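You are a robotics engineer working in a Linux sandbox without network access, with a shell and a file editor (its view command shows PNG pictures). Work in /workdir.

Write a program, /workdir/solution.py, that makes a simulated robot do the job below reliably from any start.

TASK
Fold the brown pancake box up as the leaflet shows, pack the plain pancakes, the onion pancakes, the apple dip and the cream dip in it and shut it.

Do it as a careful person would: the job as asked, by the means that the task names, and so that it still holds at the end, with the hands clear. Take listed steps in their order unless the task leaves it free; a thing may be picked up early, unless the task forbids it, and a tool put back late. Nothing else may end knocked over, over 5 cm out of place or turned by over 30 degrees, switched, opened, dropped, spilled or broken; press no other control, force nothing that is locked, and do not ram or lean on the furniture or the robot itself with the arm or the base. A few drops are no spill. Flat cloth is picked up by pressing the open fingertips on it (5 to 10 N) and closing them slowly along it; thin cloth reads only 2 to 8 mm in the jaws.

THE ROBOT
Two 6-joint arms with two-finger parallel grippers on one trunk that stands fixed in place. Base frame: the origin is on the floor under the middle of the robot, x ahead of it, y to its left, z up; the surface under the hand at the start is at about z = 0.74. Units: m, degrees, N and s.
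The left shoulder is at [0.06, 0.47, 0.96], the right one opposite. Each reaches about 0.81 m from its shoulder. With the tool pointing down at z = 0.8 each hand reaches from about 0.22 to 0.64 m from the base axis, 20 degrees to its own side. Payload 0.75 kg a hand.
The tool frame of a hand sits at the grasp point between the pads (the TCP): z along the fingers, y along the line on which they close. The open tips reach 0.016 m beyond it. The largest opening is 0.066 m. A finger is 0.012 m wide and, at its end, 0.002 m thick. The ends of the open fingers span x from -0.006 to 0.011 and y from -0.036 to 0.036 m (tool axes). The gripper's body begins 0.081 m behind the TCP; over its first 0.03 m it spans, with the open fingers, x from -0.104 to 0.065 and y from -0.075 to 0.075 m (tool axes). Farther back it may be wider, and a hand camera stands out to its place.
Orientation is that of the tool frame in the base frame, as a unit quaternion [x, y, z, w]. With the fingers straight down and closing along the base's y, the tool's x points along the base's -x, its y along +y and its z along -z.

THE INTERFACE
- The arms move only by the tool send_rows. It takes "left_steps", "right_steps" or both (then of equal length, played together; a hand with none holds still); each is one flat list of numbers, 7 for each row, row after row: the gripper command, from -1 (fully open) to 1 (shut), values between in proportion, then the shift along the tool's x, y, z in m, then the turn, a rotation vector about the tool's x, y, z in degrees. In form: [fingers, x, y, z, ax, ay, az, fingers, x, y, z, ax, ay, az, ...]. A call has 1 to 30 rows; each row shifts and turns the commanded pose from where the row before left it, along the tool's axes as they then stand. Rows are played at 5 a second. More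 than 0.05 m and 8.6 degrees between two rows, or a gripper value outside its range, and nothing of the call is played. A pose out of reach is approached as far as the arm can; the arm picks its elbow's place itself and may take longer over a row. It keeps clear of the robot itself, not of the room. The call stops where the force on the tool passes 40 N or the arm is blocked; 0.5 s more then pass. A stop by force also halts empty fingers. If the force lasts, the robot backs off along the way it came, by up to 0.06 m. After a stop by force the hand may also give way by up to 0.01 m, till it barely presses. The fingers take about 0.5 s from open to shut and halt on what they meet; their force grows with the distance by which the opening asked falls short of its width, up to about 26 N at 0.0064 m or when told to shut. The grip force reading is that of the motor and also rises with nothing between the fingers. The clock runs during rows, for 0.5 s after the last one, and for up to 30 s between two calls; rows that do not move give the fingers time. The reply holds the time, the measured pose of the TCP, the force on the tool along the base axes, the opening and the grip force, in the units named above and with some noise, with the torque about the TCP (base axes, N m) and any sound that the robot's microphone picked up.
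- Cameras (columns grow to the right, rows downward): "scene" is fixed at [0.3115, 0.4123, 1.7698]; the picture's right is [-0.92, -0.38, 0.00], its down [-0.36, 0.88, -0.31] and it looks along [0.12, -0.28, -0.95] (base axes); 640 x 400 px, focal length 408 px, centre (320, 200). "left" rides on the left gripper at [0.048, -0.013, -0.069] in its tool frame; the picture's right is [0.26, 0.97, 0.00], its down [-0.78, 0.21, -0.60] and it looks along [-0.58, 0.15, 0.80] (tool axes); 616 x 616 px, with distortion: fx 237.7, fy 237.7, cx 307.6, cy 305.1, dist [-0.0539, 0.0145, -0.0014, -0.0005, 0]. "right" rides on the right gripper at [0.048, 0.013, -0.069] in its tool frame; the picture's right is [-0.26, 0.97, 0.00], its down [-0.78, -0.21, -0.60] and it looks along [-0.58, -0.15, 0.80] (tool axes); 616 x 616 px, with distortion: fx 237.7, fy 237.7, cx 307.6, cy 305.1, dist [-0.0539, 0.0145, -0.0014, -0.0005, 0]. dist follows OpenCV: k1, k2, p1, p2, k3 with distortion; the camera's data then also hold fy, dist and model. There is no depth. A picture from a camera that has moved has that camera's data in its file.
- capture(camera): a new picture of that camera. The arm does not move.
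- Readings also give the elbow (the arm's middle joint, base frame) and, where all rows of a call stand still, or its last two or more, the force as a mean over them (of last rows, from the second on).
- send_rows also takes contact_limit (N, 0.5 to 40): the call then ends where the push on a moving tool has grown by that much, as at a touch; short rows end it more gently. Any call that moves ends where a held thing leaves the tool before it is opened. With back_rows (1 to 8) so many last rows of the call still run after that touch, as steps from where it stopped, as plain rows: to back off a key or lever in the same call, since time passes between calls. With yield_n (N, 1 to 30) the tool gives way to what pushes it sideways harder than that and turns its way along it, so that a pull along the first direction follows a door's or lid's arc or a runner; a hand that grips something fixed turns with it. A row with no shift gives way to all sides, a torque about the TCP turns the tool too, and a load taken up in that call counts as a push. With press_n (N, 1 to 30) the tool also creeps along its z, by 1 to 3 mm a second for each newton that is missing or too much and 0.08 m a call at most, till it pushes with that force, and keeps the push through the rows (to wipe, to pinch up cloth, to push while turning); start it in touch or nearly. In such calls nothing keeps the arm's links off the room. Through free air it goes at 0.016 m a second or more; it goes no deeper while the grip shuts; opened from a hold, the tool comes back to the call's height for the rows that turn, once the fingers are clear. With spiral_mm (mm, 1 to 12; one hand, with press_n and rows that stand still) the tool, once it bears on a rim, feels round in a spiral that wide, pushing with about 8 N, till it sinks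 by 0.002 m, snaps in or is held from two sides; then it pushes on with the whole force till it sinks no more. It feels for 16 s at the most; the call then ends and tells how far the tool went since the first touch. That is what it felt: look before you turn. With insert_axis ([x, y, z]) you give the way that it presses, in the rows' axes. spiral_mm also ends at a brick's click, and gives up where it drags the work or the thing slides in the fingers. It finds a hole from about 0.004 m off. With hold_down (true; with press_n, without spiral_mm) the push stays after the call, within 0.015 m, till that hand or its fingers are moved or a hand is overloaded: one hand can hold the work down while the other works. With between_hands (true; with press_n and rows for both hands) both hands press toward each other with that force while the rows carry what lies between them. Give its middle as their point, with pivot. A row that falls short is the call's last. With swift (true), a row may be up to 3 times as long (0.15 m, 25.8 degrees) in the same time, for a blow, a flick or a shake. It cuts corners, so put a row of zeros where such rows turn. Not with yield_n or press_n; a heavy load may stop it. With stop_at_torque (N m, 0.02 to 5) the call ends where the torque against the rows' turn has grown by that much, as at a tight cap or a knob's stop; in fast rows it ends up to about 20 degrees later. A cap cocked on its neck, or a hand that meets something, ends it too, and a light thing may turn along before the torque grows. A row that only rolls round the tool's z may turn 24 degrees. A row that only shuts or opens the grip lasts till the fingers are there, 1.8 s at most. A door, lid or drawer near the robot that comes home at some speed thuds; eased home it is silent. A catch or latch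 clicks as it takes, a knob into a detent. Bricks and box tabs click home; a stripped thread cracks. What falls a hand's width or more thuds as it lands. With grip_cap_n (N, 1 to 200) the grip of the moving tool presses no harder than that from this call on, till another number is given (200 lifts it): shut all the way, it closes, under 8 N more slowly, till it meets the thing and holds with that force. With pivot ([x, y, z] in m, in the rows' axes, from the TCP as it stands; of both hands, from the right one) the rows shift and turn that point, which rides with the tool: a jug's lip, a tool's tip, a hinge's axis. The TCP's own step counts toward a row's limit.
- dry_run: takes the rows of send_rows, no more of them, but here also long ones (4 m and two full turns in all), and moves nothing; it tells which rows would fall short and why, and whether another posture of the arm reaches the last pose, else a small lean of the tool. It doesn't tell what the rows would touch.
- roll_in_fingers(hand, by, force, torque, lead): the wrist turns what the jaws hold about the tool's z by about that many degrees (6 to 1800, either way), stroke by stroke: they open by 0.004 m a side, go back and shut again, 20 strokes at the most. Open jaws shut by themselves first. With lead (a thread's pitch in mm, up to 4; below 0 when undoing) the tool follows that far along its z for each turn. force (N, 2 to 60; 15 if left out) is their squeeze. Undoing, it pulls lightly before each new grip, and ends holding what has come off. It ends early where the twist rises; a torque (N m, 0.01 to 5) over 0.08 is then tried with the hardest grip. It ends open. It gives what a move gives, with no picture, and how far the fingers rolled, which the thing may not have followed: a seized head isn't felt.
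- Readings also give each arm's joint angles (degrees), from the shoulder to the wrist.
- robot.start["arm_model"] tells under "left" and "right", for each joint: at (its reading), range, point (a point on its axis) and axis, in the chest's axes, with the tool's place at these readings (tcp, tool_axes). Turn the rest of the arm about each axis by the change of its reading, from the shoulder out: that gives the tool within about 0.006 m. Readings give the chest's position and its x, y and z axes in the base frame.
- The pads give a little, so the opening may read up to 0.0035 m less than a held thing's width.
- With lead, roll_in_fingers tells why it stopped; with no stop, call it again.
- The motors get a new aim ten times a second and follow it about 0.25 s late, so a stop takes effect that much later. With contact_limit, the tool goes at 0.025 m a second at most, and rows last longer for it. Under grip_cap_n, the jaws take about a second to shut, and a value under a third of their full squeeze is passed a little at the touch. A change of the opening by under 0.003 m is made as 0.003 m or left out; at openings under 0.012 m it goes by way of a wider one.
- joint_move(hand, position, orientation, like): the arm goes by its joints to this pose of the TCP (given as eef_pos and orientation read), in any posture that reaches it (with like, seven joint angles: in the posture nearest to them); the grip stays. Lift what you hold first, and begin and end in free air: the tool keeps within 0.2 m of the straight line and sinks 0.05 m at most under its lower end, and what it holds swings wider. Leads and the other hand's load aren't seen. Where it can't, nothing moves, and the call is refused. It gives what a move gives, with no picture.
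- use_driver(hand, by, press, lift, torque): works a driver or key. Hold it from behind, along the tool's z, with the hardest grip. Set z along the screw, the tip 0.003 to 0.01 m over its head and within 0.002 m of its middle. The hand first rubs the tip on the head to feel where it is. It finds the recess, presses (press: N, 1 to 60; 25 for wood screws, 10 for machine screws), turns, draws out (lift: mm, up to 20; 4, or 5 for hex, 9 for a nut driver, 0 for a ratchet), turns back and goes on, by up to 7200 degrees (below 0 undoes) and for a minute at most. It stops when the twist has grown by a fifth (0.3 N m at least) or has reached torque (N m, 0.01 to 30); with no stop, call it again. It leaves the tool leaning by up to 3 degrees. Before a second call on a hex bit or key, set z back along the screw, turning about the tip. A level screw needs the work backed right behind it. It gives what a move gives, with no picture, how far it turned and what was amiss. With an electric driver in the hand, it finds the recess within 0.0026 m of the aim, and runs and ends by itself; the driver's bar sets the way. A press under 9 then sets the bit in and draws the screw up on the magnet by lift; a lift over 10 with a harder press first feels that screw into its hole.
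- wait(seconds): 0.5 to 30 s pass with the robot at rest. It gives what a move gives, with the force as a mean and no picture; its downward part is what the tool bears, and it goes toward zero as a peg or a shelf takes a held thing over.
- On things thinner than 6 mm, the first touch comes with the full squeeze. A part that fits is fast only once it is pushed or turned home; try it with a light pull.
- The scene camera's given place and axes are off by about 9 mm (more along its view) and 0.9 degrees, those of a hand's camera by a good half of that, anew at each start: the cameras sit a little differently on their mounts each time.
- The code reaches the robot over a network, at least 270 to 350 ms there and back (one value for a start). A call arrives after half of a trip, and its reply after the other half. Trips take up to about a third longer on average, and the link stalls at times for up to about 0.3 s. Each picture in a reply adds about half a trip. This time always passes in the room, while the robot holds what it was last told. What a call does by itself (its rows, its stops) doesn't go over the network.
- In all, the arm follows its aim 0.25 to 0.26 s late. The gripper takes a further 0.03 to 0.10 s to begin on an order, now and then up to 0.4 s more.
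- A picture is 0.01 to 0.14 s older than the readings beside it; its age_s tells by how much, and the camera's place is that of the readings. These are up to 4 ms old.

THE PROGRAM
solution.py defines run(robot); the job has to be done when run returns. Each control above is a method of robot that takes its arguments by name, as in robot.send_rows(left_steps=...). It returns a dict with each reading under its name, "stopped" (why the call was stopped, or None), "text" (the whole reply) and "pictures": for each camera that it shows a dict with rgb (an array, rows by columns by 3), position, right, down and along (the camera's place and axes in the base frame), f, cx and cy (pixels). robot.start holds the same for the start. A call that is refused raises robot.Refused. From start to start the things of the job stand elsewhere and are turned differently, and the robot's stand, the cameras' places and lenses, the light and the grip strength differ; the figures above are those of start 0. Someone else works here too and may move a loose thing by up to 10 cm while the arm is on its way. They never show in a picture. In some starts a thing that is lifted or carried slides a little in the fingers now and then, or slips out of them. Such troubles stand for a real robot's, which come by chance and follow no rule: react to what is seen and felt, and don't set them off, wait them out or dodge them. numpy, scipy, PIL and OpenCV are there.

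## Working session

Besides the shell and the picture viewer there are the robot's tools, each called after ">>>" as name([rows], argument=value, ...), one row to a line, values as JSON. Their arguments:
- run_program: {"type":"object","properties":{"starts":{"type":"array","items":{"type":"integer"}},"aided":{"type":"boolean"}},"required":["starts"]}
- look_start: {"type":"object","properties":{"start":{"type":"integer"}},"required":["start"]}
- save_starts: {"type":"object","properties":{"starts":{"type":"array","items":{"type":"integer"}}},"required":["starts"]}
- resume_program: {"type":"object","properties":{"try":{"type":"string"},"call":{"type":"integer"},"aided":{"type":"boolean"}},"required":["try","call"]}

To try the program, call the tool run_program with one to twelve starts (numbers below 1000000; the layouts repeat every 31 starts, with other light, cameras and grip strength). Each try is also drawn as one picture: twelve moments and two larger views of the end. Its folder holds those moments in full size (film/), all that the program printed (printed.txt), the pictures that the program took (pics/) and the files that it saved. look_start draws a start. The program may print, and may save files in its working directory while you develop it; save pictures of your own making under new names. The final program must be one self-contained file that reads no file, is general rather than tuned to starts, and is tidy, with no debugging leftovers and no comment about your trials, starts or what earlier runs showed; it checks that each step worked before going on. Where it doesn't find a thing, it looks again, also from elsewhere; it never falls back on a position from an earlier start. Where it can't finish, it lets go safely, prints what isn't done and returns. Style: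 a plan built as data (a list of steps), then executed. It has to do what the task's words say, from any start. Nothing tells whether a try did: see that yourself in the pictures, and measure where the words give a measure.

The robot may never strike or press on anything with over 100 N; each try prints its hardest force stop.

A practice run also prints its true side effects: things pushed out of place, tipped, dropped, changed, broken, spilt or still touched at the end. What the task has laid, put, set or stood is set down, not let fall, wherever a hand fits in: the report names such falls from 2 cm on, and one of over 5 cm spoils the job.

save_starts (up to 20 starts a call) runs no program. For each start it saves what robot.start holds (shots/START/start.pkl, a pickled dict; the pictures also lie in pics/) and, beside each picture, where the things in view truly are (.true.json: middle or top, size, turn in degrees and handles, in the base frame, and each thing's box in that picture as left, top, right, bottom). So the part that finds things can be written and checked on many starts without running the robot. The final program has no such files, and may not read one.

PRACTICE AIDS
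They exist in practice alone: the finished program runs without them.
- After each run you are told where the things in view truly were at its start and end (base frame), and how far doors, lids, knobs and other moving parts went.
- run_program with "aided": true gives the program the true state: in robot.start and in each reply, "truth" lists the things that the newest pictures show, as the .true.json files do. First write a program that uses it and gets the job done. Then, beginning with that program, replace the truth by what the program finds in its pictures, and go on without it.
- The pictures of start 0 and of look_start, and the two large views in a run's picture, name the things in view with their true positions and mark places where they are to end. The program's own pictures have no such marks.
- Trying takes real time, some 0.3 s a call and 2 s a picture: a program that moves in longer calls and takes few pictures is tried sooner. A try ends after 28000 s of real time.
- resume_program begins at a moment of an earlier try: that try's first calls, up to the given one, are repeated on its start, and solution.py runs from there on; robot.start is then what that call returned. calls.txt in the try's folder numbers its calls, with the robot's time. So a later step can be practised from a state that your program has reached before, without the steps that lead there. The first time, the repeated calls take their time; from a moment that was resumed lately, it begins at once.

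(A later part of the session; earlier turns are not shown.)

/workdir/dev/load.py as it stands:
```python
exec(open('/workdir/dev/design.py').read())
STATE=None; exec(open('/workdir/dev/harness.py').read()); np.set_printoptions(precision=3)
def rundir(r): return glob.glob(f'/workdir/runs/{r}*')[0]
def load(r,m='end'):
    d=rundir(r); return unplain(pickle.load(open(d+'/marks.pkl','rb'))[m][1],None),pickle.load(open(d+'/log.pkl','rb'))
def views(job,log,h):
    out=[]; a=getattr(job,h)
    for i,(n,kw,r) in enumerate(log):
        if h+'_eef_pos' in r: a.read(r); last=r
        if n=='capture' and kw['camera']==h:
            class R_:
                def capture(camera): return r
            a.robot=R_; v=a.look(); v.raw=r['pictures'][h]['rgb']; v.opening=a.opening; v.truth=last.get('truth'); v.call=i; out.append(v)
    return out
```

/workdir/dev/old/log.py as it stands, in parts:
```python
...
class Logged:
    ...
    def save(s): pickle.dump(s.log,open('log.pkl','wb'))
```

```bash
cd /workdir && cat src/h_lid.py; sed -n 70,220p src/d_see.py
```

```text
# ---------------------------------------------------------------- the lid

class Closer(Packer):
    def bend_tuck(self, most=125):
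        """Take the lid's end flap by its faces and bend it over."""
        arm = self.left
        grasp = Pose(flat(-62, 297, CARD / 2), pointing(-40, 0), 0, PAD)
        around = self.box.carry("tuck", grasp.but(gap=36))
        arm.travel(around.backed(60).but(shift=self.box.axes @ flat(0, -20)))
        arm.move(around.backed(60), around, step=12)
        arm.grip(0)
        say("gripped")
        require(arm.opening > 0.8, "the tuck was missed")
        self.lead("tuck", grasp, self.box.but({"tuck": most}))
        say("bent")
        self.lead("tuck", grasp, self.box.but({"tuck": 75}))
        say("eased")
        self.box = self.box.but({"tuck": sprung(most)})
        arm.grip(24)
        arm.move(arm.goal.backed(60), step=12)
        say("off")

    def swing_wing(self, most=166):
        """Bend the wing at the worker's end of the lid over, so far that it springs back to a right angle."""
        wing, arm = "left wing", self.worker

        def pushing(folds, forces):
            def pose_at(box):
                fold = box.folds[wing]
                force = ramp(fold, folds, forces)
                box = box.but({"lid": box.folds["lid"] + 1.2 * force * cos(fold)})
                return Pose(box.on(wing, -135, 184, 0), box.pointing(ramp(fold, [100, 160], [16, 23]), 18, 90), 50,
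                            fingertip(-1, 50), box.placing(wing)[0][:, 2] * force)
            return pose_at

        over, back = pushing([0, 12, 40], [0, 7, 6]), pushing([92, most], [0, 6])
        behind = over(self.box.but({wing: -25}))
        arm.travel(behind.backed(70).but(shift=self.box.axes @ flat(-20, -50)))
        arm.move(behind.backed(70).but(shift=self.box.axes @ flat(0, 20)), behind, step=14)
        say("behind", arm)
        for a, b in zip([-25, 15, 30, 50, 90, 130], [15, 30, 50, 90, 130, most]):
            self.stroke(wing, over, a, b, step=4)
            say(f"swung {b}", arm)
        self.stroke(wing, back, most, 78, step=4)
        say("eased", arm)
        self.box = self.box.but({wing: 92})
        self.retreat(70)

    def swing_far_wing(self):
        """Bend the right wing with the right hand, while the left one holds the box."""
        self.worker, self.box = self.right, self.box.mirrored()
        try:
            self.hold("wall")
            self.swing_wing()
            self.right.travel(REST["right"])
            self.unhold()
        finally:
            self.worker, self.box = self.left, self.box.mirrored()

    def on_lid(self, box, dip, gap, force):
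        """The far finger's tip on the lid, with the near one over the end flap."""
        return Pose(box.on("lid", -20, TUCK_CREASE - 35, 0), box.pointing(90, dip), gap, fingertip(1, gap), -UP * force)

    def astride(self, box):
        """One fingertip on the lid and the other on its end flap."""
        fold = box.folds["lid"]
        inset = ramp(fold, [66, 76], [35, 24])
        far, near = box.on("lid", -20, TUCK_CREASE - 35, 0), box.on("tuck", -20, TUCK_CREASE + inset, 0)
        _, y, z = box.local(far) - box.local(near)
        return self.on_lid(box, np.degrees(np.arctan2(y, z)), np.hypot(y, z), ramp(fold, [40, 50], [0, 3]))

    def lower_lid(self):
        """Push the lid half shut, so that its wings enter the box."""
        def pushing(folds, forces):
            def pose_at(box):
                push = box.placing("lid")[0][:, 2] * ramp(box.folds["lid"], folds, forces)
                return Pose(box.on("lid", -20, TUCK_CREASE - 24, -2), box.pointing(90, 90), 0, push=push)
            return pose_at

        over, back = pushing([-3, 10, 30], [0, 4, 3]), pushing([38, 68], [0, 3])
        start = over(self.box.but({"lid": -10}))
        self.left.travel(Pose(self.box.at(-170, 0, 240), start.axes, 0))
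        self.left.move(Pose(self.box.at(-80, 50, 245), start.axes, 0), start.but(shift=UP * 0.05), start, step=16)
        say("behind")
        self.stroke("lid", over, -10, 22, step=2)
        say("broken")
        self.stroke("lid", over, 22, 50, step=2)
        say("lowered")
        self.stroke("lid", over, 50, 68, step=2)
        say("far")
        self.stroke("lid", back, 68, 32, step=2)
        say("eased")
        self.box = self.box.but({"lid": 40, "tuck": 68})
        self.left.move(self.left.goal.backed(60), step=12)
        self.left.move(self.left.goal.but(shift=self.box.axes @ flat(-150, -20)), step=30)

    def tuck_in(self):
        """Shut the lid with one fingertip while the other steers its end flap in behind the front wall."""
        start = self.astride(self.box)
        around = Pose(start.tcp, start.axes, FULL_GAP, np.zeros(3))
        self.left.travel(around.backed(60).but(shift=self.box.axes @ flat(-150, 0)))
        self.left.move(around.backed(60), step=30)
        self.left.move(around, step=10)
        for lid, tuck in [(48, 80), (52, 98), (55, 117), (63, 121), (70, 116), (76, 103)]:
            box = self.box.but({"lid": max(lid, self.box.folds["lid"]), "tuck": tuck})
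            self.steer([(b, self.astride(b)) for b in self.box.toward(box, degrees=3)])
            say("astride")
            require(self.left.miss[2] < 9 * MM, "the end flap has come down on the front wall")
        self.box = self.box.but({"lid": 80, "tuck": 95})
        self.left.move(self.on_lid(self.box, 80, FULL_GAP, 6), step=4)
        say("freed")
        shut = self.box.but({"lid": 89, "tuck": 90})
        self.steer([(b, self.on_lid(b, 85, FULL_GAP, 6)) for b in self.box.toward(shut, degrees=2)])
        say("down")
        self.left.move(self.left.goal.but(push=-UP * 12), rest=2)
        say("pushed")
        self.left.move(self.left.goal.backed(50), step=8)
        say("off")
        self.left.move(self.left.goal.but(shift=self.box.axes @ flat(-130, 0, 30)), step=30)
        self.unhold()

    def rest(self):
        for arm in (self.left, self.right):
            arm.travel(REST[arm.name])

    def let_go(self):
        """Put back a tub that is held, ease off, open the fingers and take both hands away."""
        carried, self.carried, self.seen = self.carried, None, False
        with suppress(Trouble):
            if carried and carried[0].opening > 40:
                self.put(*carried)
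        for arm in sorted((self.left, self.right), key=lambda arm: arm is self.holder):
            if np.linalg.norm(arm.point() - REST[arm.name].place) < 20 * MM:
                continue
            with suppress(Trouble):
                if arm is self.holder:
                    self.unhold()
                else:
                    arm.move(arm.goal.but(push=(0, 0, 0)))
                    arm.grip(min(arm.opening + 24, FULL_GAP))
                    arm.move(arm.goal.backed(80), step=10)
            over_the_lid = [arm.goal.aloft(OVERHEAD), REST["left"].aloft(OVERHEAD)] if arm is self.left else []
            for pose in [*over_the_lid, REST[arm.name]]:
                with suppress(Trouble):
                    arm.travel(pose)

SAMPLES = {name: edge_samples(name) for name in PANELS}


def silhouette(view, box):
    """The box's outline as it should show: panel names, flat points (m), pixels and outward directions."""
    covered = np.zeros(view.light.shape, np.uint8)
    found = []
    for name, (points, normals) in SAMPLES.items():
        R, t = box.placing(name)
        world = points * MM @ R.T + t
        ahead = (world - view.place) @ view.axes[:, 2] > 0.02
        if not ahead.any():
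            continue
        points, normals, world = points[ahead], normals[ahead], world[ahead]
        pixels = view.project(world)
        cv2.fillPoly(covered, [np.round(pixels).astype(np.int32)], 1)
        along = view.project(world + np.cross(UP, normals) * MM @ R.T) - pixels
        out = along[:, ::-1] * [1, -1] / (np.linalg.norm(along, axis=1, keepdims=True) + 1e-9)
        out *= np.sign(((view.project(world + normals * MM @ R.T) - pixels) * out).sum(1))[:, None]
        face = np.sign(((view.project(world + R[:, 2] * MM) - pixels) * out).sum(1))
        flat = (points + np.outer(face, UP) * CARD / 2) * MM
        found.append((np.full(len(flat), name), flat, view.project(flat @ R.T + t), out))
    names, flat, pixels, out = (np.concatenate(part) for part in zip(*found))
    free = np.all([view.sample(covered, pixels + out * d, 1) == 0 for d in (2.5, 6)], 0)
    return names[free], flat[free], pixels[free], out[free]


class Edges:
    """Where brown card gives way to the green table, near the outline that a box should have."""

    def __init__(self, view, box, reach):
        names, flat, pixels, out = silhouette(view, box)
        offsets = np.arange(-reach - 4, reach + 4.1, 0.5)
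        lines = pixels[:, None] + out[:, None] * offsets[:, None]
        red, light = view.sample(view.redness, lines), view.sample(view.light, lines, 0)
        inner, outer = (red[:, :-16] + red[:, 3:-13]) / 2, (red[:, 13:-3] + red[:, 16:]) / 2
        before, after, middle = red[:, 8:-8], red[:, 9:-7], (inner + outer) / 2
        lit = np.minimum(light[:, :-16], light[:, 16:]) > 45
        step = lit & (inner - outer > 0.06) & (inner - outer < 0.19) & (before > middle) & (after <= middle)
        distance = np.where(step, offsets[8:-8] + 0.5 * (before - middle) / np.where(step, before - after, 1), np.inf)
        nearest = distance[np.arange(len(distance)), np.abs(distance).argmin(1)] if len(distance) else np.zeros(0)
        hit = np.isfinite(nearest)
        self.view = view
        self.names, self.flat, self.out = names[hit], flat[hit], out[hit]
        self.pixels = pixels[hit] + self.out * nearest[hit, None]
        self.groups = {name: self.names == name for name in set(self.names)}

    def misfit(self, box):
        world = np.zeros_like(self.flat)
        for name, group in self.groups.items():
            R, t = box.placing(name)
            world[group] = self.flat[group] @ R.T + t
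        return ((self.view.project(world) - self.pixels) * self.out).sum(1)


def fit_outline(views, model, spread, reaches):
    """Fit values, each about as large as its spread, for which model(values) gives the box that the views show."""
    spread = np.array(spread, float)
    x = np.zeros(len(spread))
    for reach in reaches:
        box = model(x * spread)
        edges = [Edges(view, box, reach) for view in views]
        width = max(reach / 6, 0.7)

        def residuals(x):
            box = model(x * spread)
            r = np.concatenate([e.misfit(box) for e in edges]) / width
            return np.r_[0.5 * np.sign(r) * np.sqrt(np.log1p(r * r)), x]

        x = least_squares(residuals, x, method="lm", max_nfev=12 * (len(x) + 1), xtol=1e-3, ftol=1e-4).x
    box = model(x * spread)
    good = np.concatenate([e.names[np.abs(e.misfit(box)) < 1.5] for e in edges])
    return x * spread, good


def border(view, box, width):
    """Places that lie so many mm inside and outside of the box's outline, as a camera sees it."""
    names, flat, _, out = silhouette(view, box)
    for name in set(names):
        R, t = box.placing(name)
        flat[names == name] = flat[names == name] @ R.T + t
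    across = out @ view.axes[:, :2].T * width * MM
    return flat - across, flat + across


def agreement(views, box):
    """The share of the box's visible outline that has card inside of it and none outside."""
    inside, outside = np.hstack([[view.kind_at(points) for points in border(view, box, 4)] for view in views])
    return ((inside > 0.5) & (outside < -0.5)).sum() / max((np.abs(inside * outside) > 0.5).sum(), 30)


def likeliest_fold(views, box, panel):
    """The fold of a panel that suits the pictures best; where they tell little, the one that it is taken to have."""
    def score(fold):
        total = -0.1 * abs(fold - box.folds[panel])
        for view in views:
            inside, outside = map(view.kind_at, border(view, box.but({panel: fold}), 4))
            total += ((inside > 0.5) & (outside < -0.5)).sum() - (inside < -0.5).sum()
        return total

    return max([box.folds[panel], *range(0, 106, 3)], key=score)


def search(view, box, reach, swing):
    """The place, within reach mm and swing degrees of a box's, at which its outline suits a picture best."""
    for step, degrees in [(16, 6), (5, 2)]:
        inside, outside = (points[::3] - box.at(0, 0) for points in border(view.above(box), box, step * 0.6))
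        offsets = sweep(-reach, reach, step) * MM
        places = box.at(0, 0) + np.stack(np.meshgrid(offsets, offsets, 0), -1).reshape(-1, 1, 3)
        best = (-np.inf, box)
        for angle in sweep(-swing, swing, degrees):
            within, without = (view.kind_at(places + points @ turn(UP, angle).T) for points in (inside, outside))
            score = (within - without).mean(1)
            if score.max() > best[0]:
                x, y, _ = places[score.argmax(), 0]
                best = (score.max(), box.but(x=x, y=y, yaw=box.yaw + angle))
        box, reach, swing = best[1], 20, 8
    return box, best[0] / 2


def fit_box(views, box, panels):
    """The box, moved and with these panels turned to suit the pictures, and at how many points it does."""
    def model(x):
        return box.but({panel: box.folds[panel] + angle for panel, angle in zip(panels, x[3:])},
                       x=box.x + x[0] * MM, y=box.y + x[1] * MM, yaw=box.yaw + x[2])

    x, good = fit_outline(views, model, [8, 8, 4] + [8] * len(panels), (30, 20, 12, 6, 3))
    print("  fit", x[:3].round(1), len(good), "agree %.2f" % agreement(views, model(x)), *[f"{p} {model(x).folds[p]:.0f}" for p in panels])  # dev
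    return model(x), len(good)


def calibrate(arm, views, box):
    """Fit the arm's joint offsets, its height and its camera's mount, and the flat blank's place, to pictures."""
    def model(x):
        arm.chain = arm.told.corrected(x[:6], UP * x[6] * MM)
        arm.mount = (arm.told_mount[0] + x[7:10] * MM, from_rotvec(x[10:13]) @ arm.told_mount[1])
        for view in views:
            view.carried(arm.chain, arm.mount)
        return box.but(x=box.x + x[13] * MM, y=box.y + x[14] * MM, yaw=box.yaw + x[15])

    spread = [0.7, 0.7, 0.7, 3, 3, 3, 4, 4, 4, 4, 0.5, 0.5, 0.5, 20, 20, 4]
    x, good = fit_outline(views, model, spread, (40, 30, 20, 12, 6, 3, 3))
    print('calib', x, len(good))  # dev
    return model(x), len(good)
```

```bash
cd /workdir && for r in 060_start9 061_start1 062_start11 063_start18 068_start12 069_start20 071_start52 072_start22; do echo $r; grep -A6 "== [0-9']* lift the" runs/$r/printed.txt | grep "==\|fit" | cut -c1-110; done; grep "fit" runs/072_start22/printed.txt | cut -c1-120 | tail -50
```

```text
060_start9
== 1 lift the left back ear #34 t=80 d(-2,-0,1) 
  fit [-0.6  0.3 -0.1] [0.4 0.2 0.1] 94 clash 0.00
  fit [ 1.1 -0.2 -0.4] [0.2 0.2 0. ] 511 clash 0.00 left back ear 23+-1
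== 3 lift the left inner wall #71 t=165 d(-2,2,1) bw~54 fw~1 lbe=6
  fit [1.  0.2 0. ] [0.5 0.2 0.1] 61 clash 0.00 back wall 54+-0
  fit [-1.3  2.6 -0. ] [0.2 0.2 0.1] 227 clash 0.00 left inner 24+-2 back wall 54+-1
== 4 lift the front wall #84 t=200 d(-2,2,1) bw~54 fw~1 lbe=6 liw=24
  fit [ 2.5 -0.8  0.3] [0.2 0.5 0.1] 66 clash 0.00 back wall 58+-2
  fit [-4.5  0.3 -0.3] [0.2 0.2 0.1] 211 clash 0.00 front wall 19+-1 back wall 54+-1
061_start1
== 1 lift the left back ear #34 t=85 d(-4,4,0) 
  fit [ 1.7 -0.7 -0.1] [0.2 0.3 0.1] 106 agree 0.96
  fit [ 0.2 -3.3  0.7] [0.2 0.2 0.1] 444 agree 1.00 left back ear 24+-2
== 3 lift the left inner wall #72 t=179 d(-4,4,0) bw~55 fw~1 lbe=11
  fit [1.8 0.2 0.2] [0.6 0.3 0.2] 43 agree 0.96 back wall 56+-1
  fit [-2.1  2.3 -0.2] [0.2 0.2 0.1] 210 agree 0.99 left inner 21+-1 back wall 54+-1
== 4 lift the front wall #85 t=214 d(-4,4,0) bw~55 fw~1 lbe=11 liw=24
  fit [-0.9 -0.2  0.5] [0.2 0.6 0.1] 63 agree 0.96 back wall 54+-8
  fit [-1.6 -0.2 -0.5] [0.2 0.2 0.1] 186 agree 1.00 front wall 19+-1 back wall 54+-1
== 17 lift the right inner wall #245 t=657 d(-4,2,0) bw=88 fw=88 rbe=-37 rfe=-34
  fit [ 0.1 -0.5 -0.3] [0.7 0.2 0.2] 33 agree 1.00
062_start11
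== 1 lift the left back ear #34 t=82 d(-9,8,1) bw~0 fw~0 
  fit [ 1.6 -0.3  0.1] [0.4 0.2 0.1] 95 agree 0.99
  fit [-0.5 -2.3  0.7] [0.1 0.2 0. ] 480 agree 1.00 left back ear 22+-1
== 3 lift the left inner wall #69 t=171 d(-12,6,1) bw~55 fw~1 lbe=6
  fit [2.1 0.6 0.3] [0.7 0.3 0.2] 51 agree 0.99 back wall 58+-1
  fit [-2.9  1.9 -0.5] [0.2 0.2 0.1] 187 agree 0.99 left inner 20+-2 back wall 53+-1
== 4 lift the front wall #82 t=206 d(-12,6,1) bw~55 fw~1 lbe=6 liw=20
  fit [-0.3  0.7  0.2] [0.2 0.4 0.1] 68 agree 1.00 back wall 58+-3
  fit [-2.  -1.1 -0.3] [0.3 0.2 0.1] 195 agree 1.00 front wall 18+-1 back wall 53+-1
== 17'' lift the right inner wall #316 t=844 d(-12,10,2) bw=88 fw=91 rbe=-25 rfe=-28
  fit [4.1 0.4 0.3] [0.9 0.2 0.3] 35 agree 0.92
063_start18
== 1 lift the left back ear #34 t=89 d(-4,-5,-0) 
  fit [ 1.2 -0.7  0. ] [0.3 0.3 0.1] 109 agree 0.97
  fit [-0.1  1.5  0.5] [0.2 0.2 0. ] 461 agree 0.99 left back ear 19+-2
== 3 lift the left inner wall #72 t=183 d(-4,-5,1) bw~54 fw~1 lbe=10
  fit [0.9 0.4 0.2] [0.6 0.3 0.2] 63 agree 0.99 back wall 56+-1
  fit [-1.1  2.5 -0.2] [0.2 0.2 0.1] 227 agree 0.99 left inner 23+-2 back wall 54+-0
== 4 lift the front wall #85 t=219 d(-4,-5,1) bw~54 fw~1 lbe=10 liw=23
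  fit [-1.5  0.3  0.4] [0.2 0.5 0.1] 68 agree 0.97 back wall 54+-8
  fit [-1.2 -0.7 -0.4] [0.2 0.2 0.1] 207 agree 0.99 front wall 20+-1 back wall 54+-0
== 17 lift the right inner wall #258 t=705 d(-4,-6,0) bw=88 fw=89 rbe=-22 rfe=-18
  fit [-0.4  0.1 -0.4] [0.7 0.2 0.2] 42 agree 1.00
068_start12
== 1 lift the left back ear #34 t=87 d(4,5,-0) 
  fit [-0.7  0.3 -0.1] [0.4 0.2 0.1] 99 agree 0.99
  fit [-1.6  0.5 -0.1] [0.2 0.2 0.1] 489 agree 1.00 left back ear 23+-1
== 3 lift the left inner wall #69 t=174 d(4,7,0) bw~54 fw~1 lbe=7
  fit [-0.5 -0.2 -0.4] [0.6 0.3 0.2] 63 agree 0.95 back wall 53+-1
  fit [0.3 2.7 0.3] [0.2 0.2 0.1] 203 agree 0.97 left inner 20+-1 back wall 57+-1
== 4 lift the front wall #82 t=209 d(3,7,0) bw~54 fw~1 lbe=7 liw=21
  fit [ 3.1 -4.1  0.4] [0.3 0.6 0.2] 66 agree 0.97 back wall 63+-3
  fit [-5.7  3.9 -0.4] [0.2 0.2 0.1] 210 agree 0.99 front wall 16+-1 back wall 57+-1
== 17 lift the right inner wall #246 t=656 d(3,5,-0) bw=88 fw=88 rbe=-18 rfe=-16
  fit [-0.6  0.2  0.1] [0.6 0.2 0.2] 39 agree 1.00
069_start20
== 1 lift the left back ear #34 t=84 
  fit [ 1.3 -0.7  0.2] 98 agree 0.99
  fit [ 0.4 -0.9 -0.6] 455 agree 1.00 left back ear 23
== 3 lift the left inner wall #69 t=174 
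  fit [1.5 0.4 0.4] 47 agree 0.93 back wall 56
  fit [-1.6  2.3 -0.4] 204 agree 0.99 left inner 23 back wall 53
== 4 lift the front wall #82 t=209 
  fit [-0.7  1.4  0.5] 67 agree 0.99 back wall 60
  fit [-1.6 -1.7 -0.5] 195 agree 0.99 front wall 21 back wall 53
== 17 lift the right inner wall #255 t=680 
  fit [-1.9 -0.2 -0.6] 40 agree 1.00
071_start52
== 1 lift the left back ear #34 t=86 
  fit [-0.2  0.2  0. ] 97 agree 0.91
  fit [-1.8 -0.   0.5] 507 agree 1.00 left back ear 20
== 3 lift the left inner wall #72 t=178 
  fit [1.3 0.8 0.2] 54 agree 0.87 back wall 57
  fit [-1.5  1.9 -0.1] 228 agree 1.00 left inner 21 back wall 54
== 4 lift the front wall #85 t=214 
  fit [ 1.1 -0.8  0.4] 77 agree 1.00 back wall 53
  fit [-2.9  0.6 -0.5] 216 agree 1.00 front wall 21 back wall 54
== 17 lift the right inner wall #261 t=706 
  fit [-0.7  0.3 -0.3] 39 agree 1.00
072_start22
== 1 lift the left back ear #34 t=81 
  fit [-0.4 -0.3 -0. ] 100 agree 0.99
  fit [-2.4  1.   0.3] 452 agree 1.00 left back ear 20
== 3 lift the left inner wall #69 t=167 
  fit [1.3 0.5 0.3] 57 agree 0.93 back wall 55
  fit [-1.5  2.1 -0.2] 221 agree 0.99 left inner 20 back wall 53
== 4 lift the front wall #82 t=201 
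  fit [ 0.5 -0.4  0.5] 62 agree 0.97 back wall 53
  fit [-3.   0.2 -0.5] 209 agree 1.00 front wall 19 back wall 53
== 17 lift the right inner wall #256 t=669 
  fit [-0.8  0.1 -0.3] 30 agree 1.00
  fit [-0.4 -0.3 -0. ] 100 agree 0.99
  fit [-2.4  1.   0.3] 452 agree 1.00 left back ear 20
  fit [-5.5 -4.8 -2.1] 239 agree 0.99 back wall 53
  fit [1.3 0.5 0.3] 57 agree 0.93 back wall 55
  fit [-1.5  2.1 -0.2] 221 agree 0.99 left inner 20 back wall 53
  fit [ 0.5 -0.4  0.5] 62 agree 0.97 back wall 53
  fit [-3.   0.2 -0.5] 209 agree 1.00 front wall 19 back wall 53
  fit [ 5.4  0.3 -1.1] 185 agree 0.98 front wall 66 back wall 53
  fit [ 0.2 -0.3 -0.1] 192 agree 0.99 front wall 90 left front ear -19 back wall 53
  fit [-3.4  1.   1.1] 194 agree 0.98 back wall 86 left back ear -11 front wall 90
  fit [-3.   0.3  0.8] 217 agree 0.99 back wall 90 left back ear -21 front wall 90
  fit [ 0.2 -0.2 -0. ] 211 agree 0.99 left back ear 89 left front ear 90 front wall 84 back wall 81
  fit [1.1 0.2 0. ] 198 agree 1.00 front wall 90 back wall 89
  fit [ 4.9  0.2 -1.5] 148 agree 0.90
  fit [-1.1  0.8  0.3] 211 agree 0.99 left back ear -23 left front ear -19
  fit [-0.8  0.1 -0.3] 30 agree 1.00
  fit [0.7 2.9 0.3] 202 agree 0.98 left inner 23
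  fit [-0.3 -0.3  0. ] 180 agree 0.99 left back ear 89 left front ear 88
  fit [-1.1 -1.8  0.8] 122 agree 0.99
  fit [-0.2 -2.  -0.2] 109 agree 0.99
  fit [0.2 0.1 0.1] 127 agree 0.99
  fit [-0.3 -0.3  0. ] 124 agree 0.96
  fit [ 0.4  0.2 -0. ] 126 agree 0.96
  fit [-0.3  0.  -0. ] 121 agree 0.98
  fit [0.3 0.1 0.1] 131 agree 0.98
  fit [-1.7 -1.4  0.2] 349 agree 0.85 tuck 61 lid -1
  fit [-4.2 -2.4 -1.8] 292 agree 0.82 left wing 91 lid -3
  fit [ 2.7  2.  -0.4] 317 agree 0.85 right wing 92 lid -2
  fit [-1.6 -0.9  0.1] 303 agree 0.89 lid 35
  fit [ 0.2 -0.3 -0.1] 441 agree 0.88 lid 86
```

```bash
cd /workdir && for r in 062_start11 063_start18 066_start18 067_start18 068_start12 069_start20 071_start52 072_start22; do echo $r; grep "fit" runs/$r/printed.txt | grep "lid\|tuck\|wing" | cut -c1-120; done; grep -h "fit" runs/06[2-9]*/printed.txt runs/07*/printed.txt | grep -o "agree [0-9.]*" | sort | uniq -c | head -20;  python3 - <<'E'
from PIL import Image
d='runs/072_start22/pics/'
ims=[Image.open(d+n) for n in ['609_left.png','611_left.png','673_left.png','675_left.png']]
W=Image.new('RGB',(1232,1232))
for i,im in enumerate(ims): W.paste(im,((i%2)*616,(i//2)*616))
W.save('/tmp/a.png')
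E
cat dev/ov.py
```

```text
062_start11
  fit [ 1.9 -3.  -1. ] [0.2 0.3 0. ] 422 agree 0.93 front wall 85+-0 back wall 90+-0 left outer 1+-0 lid 3+-1
  fit [-2.6 -2.7  0.1] [0.1 0.2 0. ] 497 agree 0.90 front wall 89+-0 back wall 83+-0 left outer 2+-0 lid 3+-1
  fit [-2.9 -1.7  0.5] [0.2 0.2 0.1] 383 agree 1.00 tuck 62+-4 lid 2+-0
  fit [-7.  -2.4  0.1] [0.2 0.2 0.1] 338 agree 0.98 left wing 91+-1 lid -1+-0
  fit [ 0.2  2.  -1.1] [0.2 0.1 0.1] 354 agree 0.99 right wing 95+-1 lid -1+-0
  fit [-1.5 -1.3 -0.1] [0.2 0.2 0.2] 182 agree 0.89 lid 34+-0
  fit [0.6 0.1 0. ] [0.2 0.2 0.2] 193 agree 0.88 lid 88+-0
  fit [0. 0. 0.] [8. 8. 4.] 0 agree 0.00 lid -1+-8 left outer 90+-8
  fit [0. 0. 0.] [8. 8. 4.] 0 agree 0.00 lid 42+-8 left outer 90+-8
  fit [0. 0. 0.] [8. 8. 4.] 0 agree 0.00 lid -1+-8 left outer 90+-8
063_start18
  fit [ 0.5 -2.7 -0.4] [0.2 0.2 0.1] 317 agree 0.86 left outer 48+-0 lid 0+-0
  fit [-1.7  2.1 -2.3] [0.2 0.2 0.1] 313 agree 0.85 left outer 48+-0 lid 1+-0
  fit [ 2.   1.7 -1. ] [0.2 0.2 0.1] 308 agree 0.86 left outer 49+-0 lid 1+-0
  fit [-2.3 -1.9 -0.1] [0.2 0.2 0.1] 324 agree 0.84 left outer 50+-0 lid 1+-0
066_start18
067_start18
068_start12
  fit [ 1.4 -1.  -0.1] [0.2 0.2 0.1] 370 agree 0.99 tuck 59+-2 lid 1+-0
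  fit [-8.  -2.1  0.5] [0.2 0.2 0.1] 322 agree 0.98 left wing 90+-1 lid -2+-0
  fit [ 1.9 -2.7 -0.4] [0.2 0.2 0.1] 344 agree 0.99 right wing 95+-1 lid -2+-0
  fit [-6.3 -2.  -0.6] [0.2 0.2 0.1] 301 agree 0.95 lid 36+-0
  fit [ 0.5 -0.1 -0.2] [0.2 0.2 0.2] 262 agree 0.66 lid 86+-1
  fit [-0.4 -0.1 -0. ] [0.2 0.2 0.2] 297 agree 0.79 lid 56+-0
  fit [-3.3  4.2  0.4] [0.2 0.2 0.1] 359 agree 0.88 lid 55+-0 left outer 90+-0
  fit [-2.9 -1.6 -0.9] [0.2 0.2 0.2] 265 agree 0.76 lid 91+-7
  fit [-0.5 -0.1 -0. ] [0.2 0.2 0.2] 298 agree 0.80 lid 58+-0
  fit [ 1.8 -1.4  0.4] [0.2 0.2 0.1] 368 agree 0.88 lid 57+-0 left outer 89+-0
  fit [-2.9 -0.8 -0.2] [0.2 0.2 0.1] 424 agree 0.99 lid 87+-0
069_start20
  fit [1.8 2.4 0. ] 353 agree 0.91 left outer 89 lid 1
  fit [-2.8  2.4 -2. ] 360 agree 0.90 left outer 89 lid 1
  fit [2.3 2.5 0. ] 369 agree 0.91 left outer 89 lid 1
  fit [-3.   2.4 -2. ] 361 agree 0.90 left outer 89 lid 1
071_start52
  fit [ 4.1 -1.8  0.2] 383 agree 0.99 tuck 61 lid 1
  fit [-7.4 -2.7  0.1] 332 agree 0.99 left wing 92 lid -2
  fit [ 1.  -2.6 -0.1] 366 agree 1.00 right wing 93 lid -2
  fit [-2.5 -0.2  0. ] 322 agree 0.93 lid 37
  fit [ 0.9 -0.4 -0. ] 499 agree 0.98 lid 86
072_start22
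  fit [-1.7 -1.4  0.2] 349 agree 0.85 tuck 61 lid -1
  fit [-4.2 -2.4 -1.8] 292 agree 0.82 left wing 91 lid -3
  fit [ 2.7  2.  -0.4] 317 agree 0.85 right wing 92 lid -2
  fit [-1.6 -0.9  0.1] 303 agree 0.89 lid 35
  fit [ 0.2 -0.3 -0.1] 441 agree 0.88 lid 86
      9 agree 0.00
      1 agree 0.66
      1 agree 0.76
      1 agree 0.78
      1 agree 0.79
      1 agree 0.80
      1 agree 0.82
      1 agree 0.83
      1 agree 0.84
      3 agree 0.85
      2 agree 0.86
      2 agree 0.87
      4 agree 0.88
      2 agree 0.89
      6 agree 0.90
      6 agree 0.91
      3 agree 0.92
      7 agree 0.93
      4 agree 0.94
      9 agree 0.95
# ov.py run mark call... : silhouettes with the verdict of agreement()
exec(open('/workdir/dev/load.py').read())
run,mk=sys.argv[1:3]; job,log=load(run,mk); base=min(m[0] for m in pickle.load(open(rundir(run)+'/marks.pkl','rb')).values()); box=job.box; ims=[]
for v in views(job,log,'left'):
    if str(v.call+base) in sys.argv[3:]:
        im=cv2.resize(np.clip(v.rgb,0,255).astype(np.uint8)[...,::-1].copy(),None,fx=1.3,fy=1.3); a,b=border(v,box,4)
        for p,i,o in zip(v.project((a+b)/2),v.kind_at(a),v.kind_at(b)):
            c=(200,200,200) if abs(i*o)<=.5 else (0,255,0) if i>.5 and o<-.5 else (0,0,255) if i<0 else (255,0,255)
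            cv2.circle(im,tuple(np.round(p*1.3).astype(int)),2,c,-1)
        ims.append(im); print(v.call+base,agreement([v],box))
cv2.imwrite('/tmp/ov.png',np.hstack(ims))
```

View /tmp/a.png

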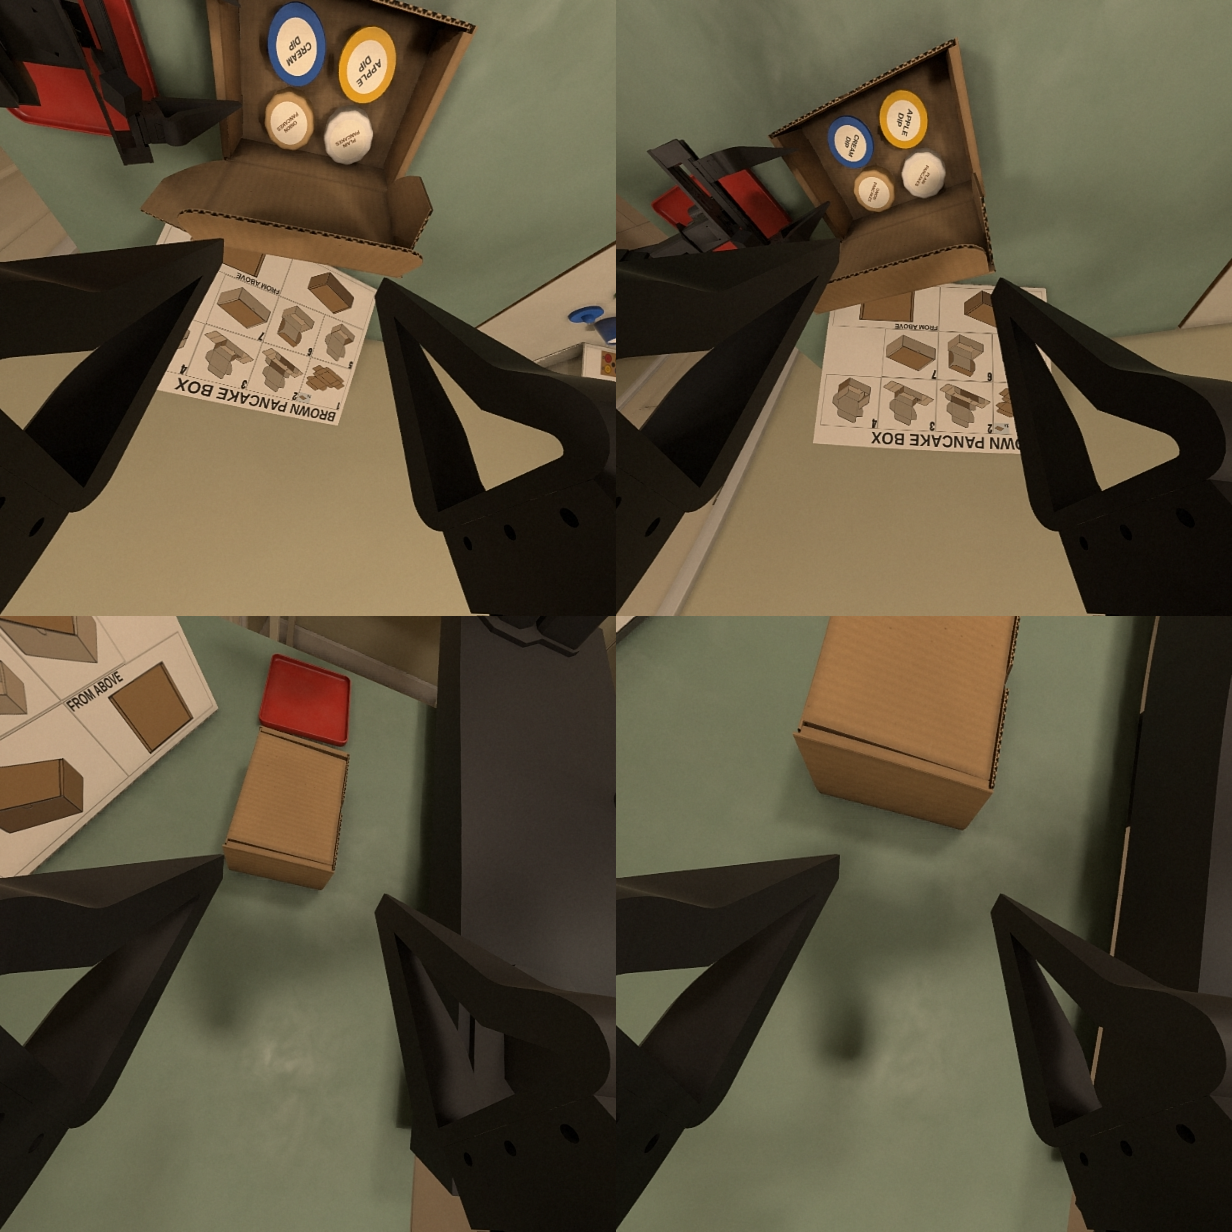

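```bash
cd /workdir && python3 dev/ov.py 072_start22 34 550 552 && cp /tmp/ov.png /tmp/ov1.png && python3 dev/ov.py 072_start22 37 612 614 && python3 -c "
import cv2,numpy as np
cv2.imwrite('/tmp/a.png',np.vstack([cv2.imread('/tmp/ov1.png')[:520],cv2.imread('/tmp/ov.png')[:450]]))"
```

```text
550 0.8144329896907216
552 0.8324607329842932
612 0.8512396694214877
614 0.9455445544554455
```

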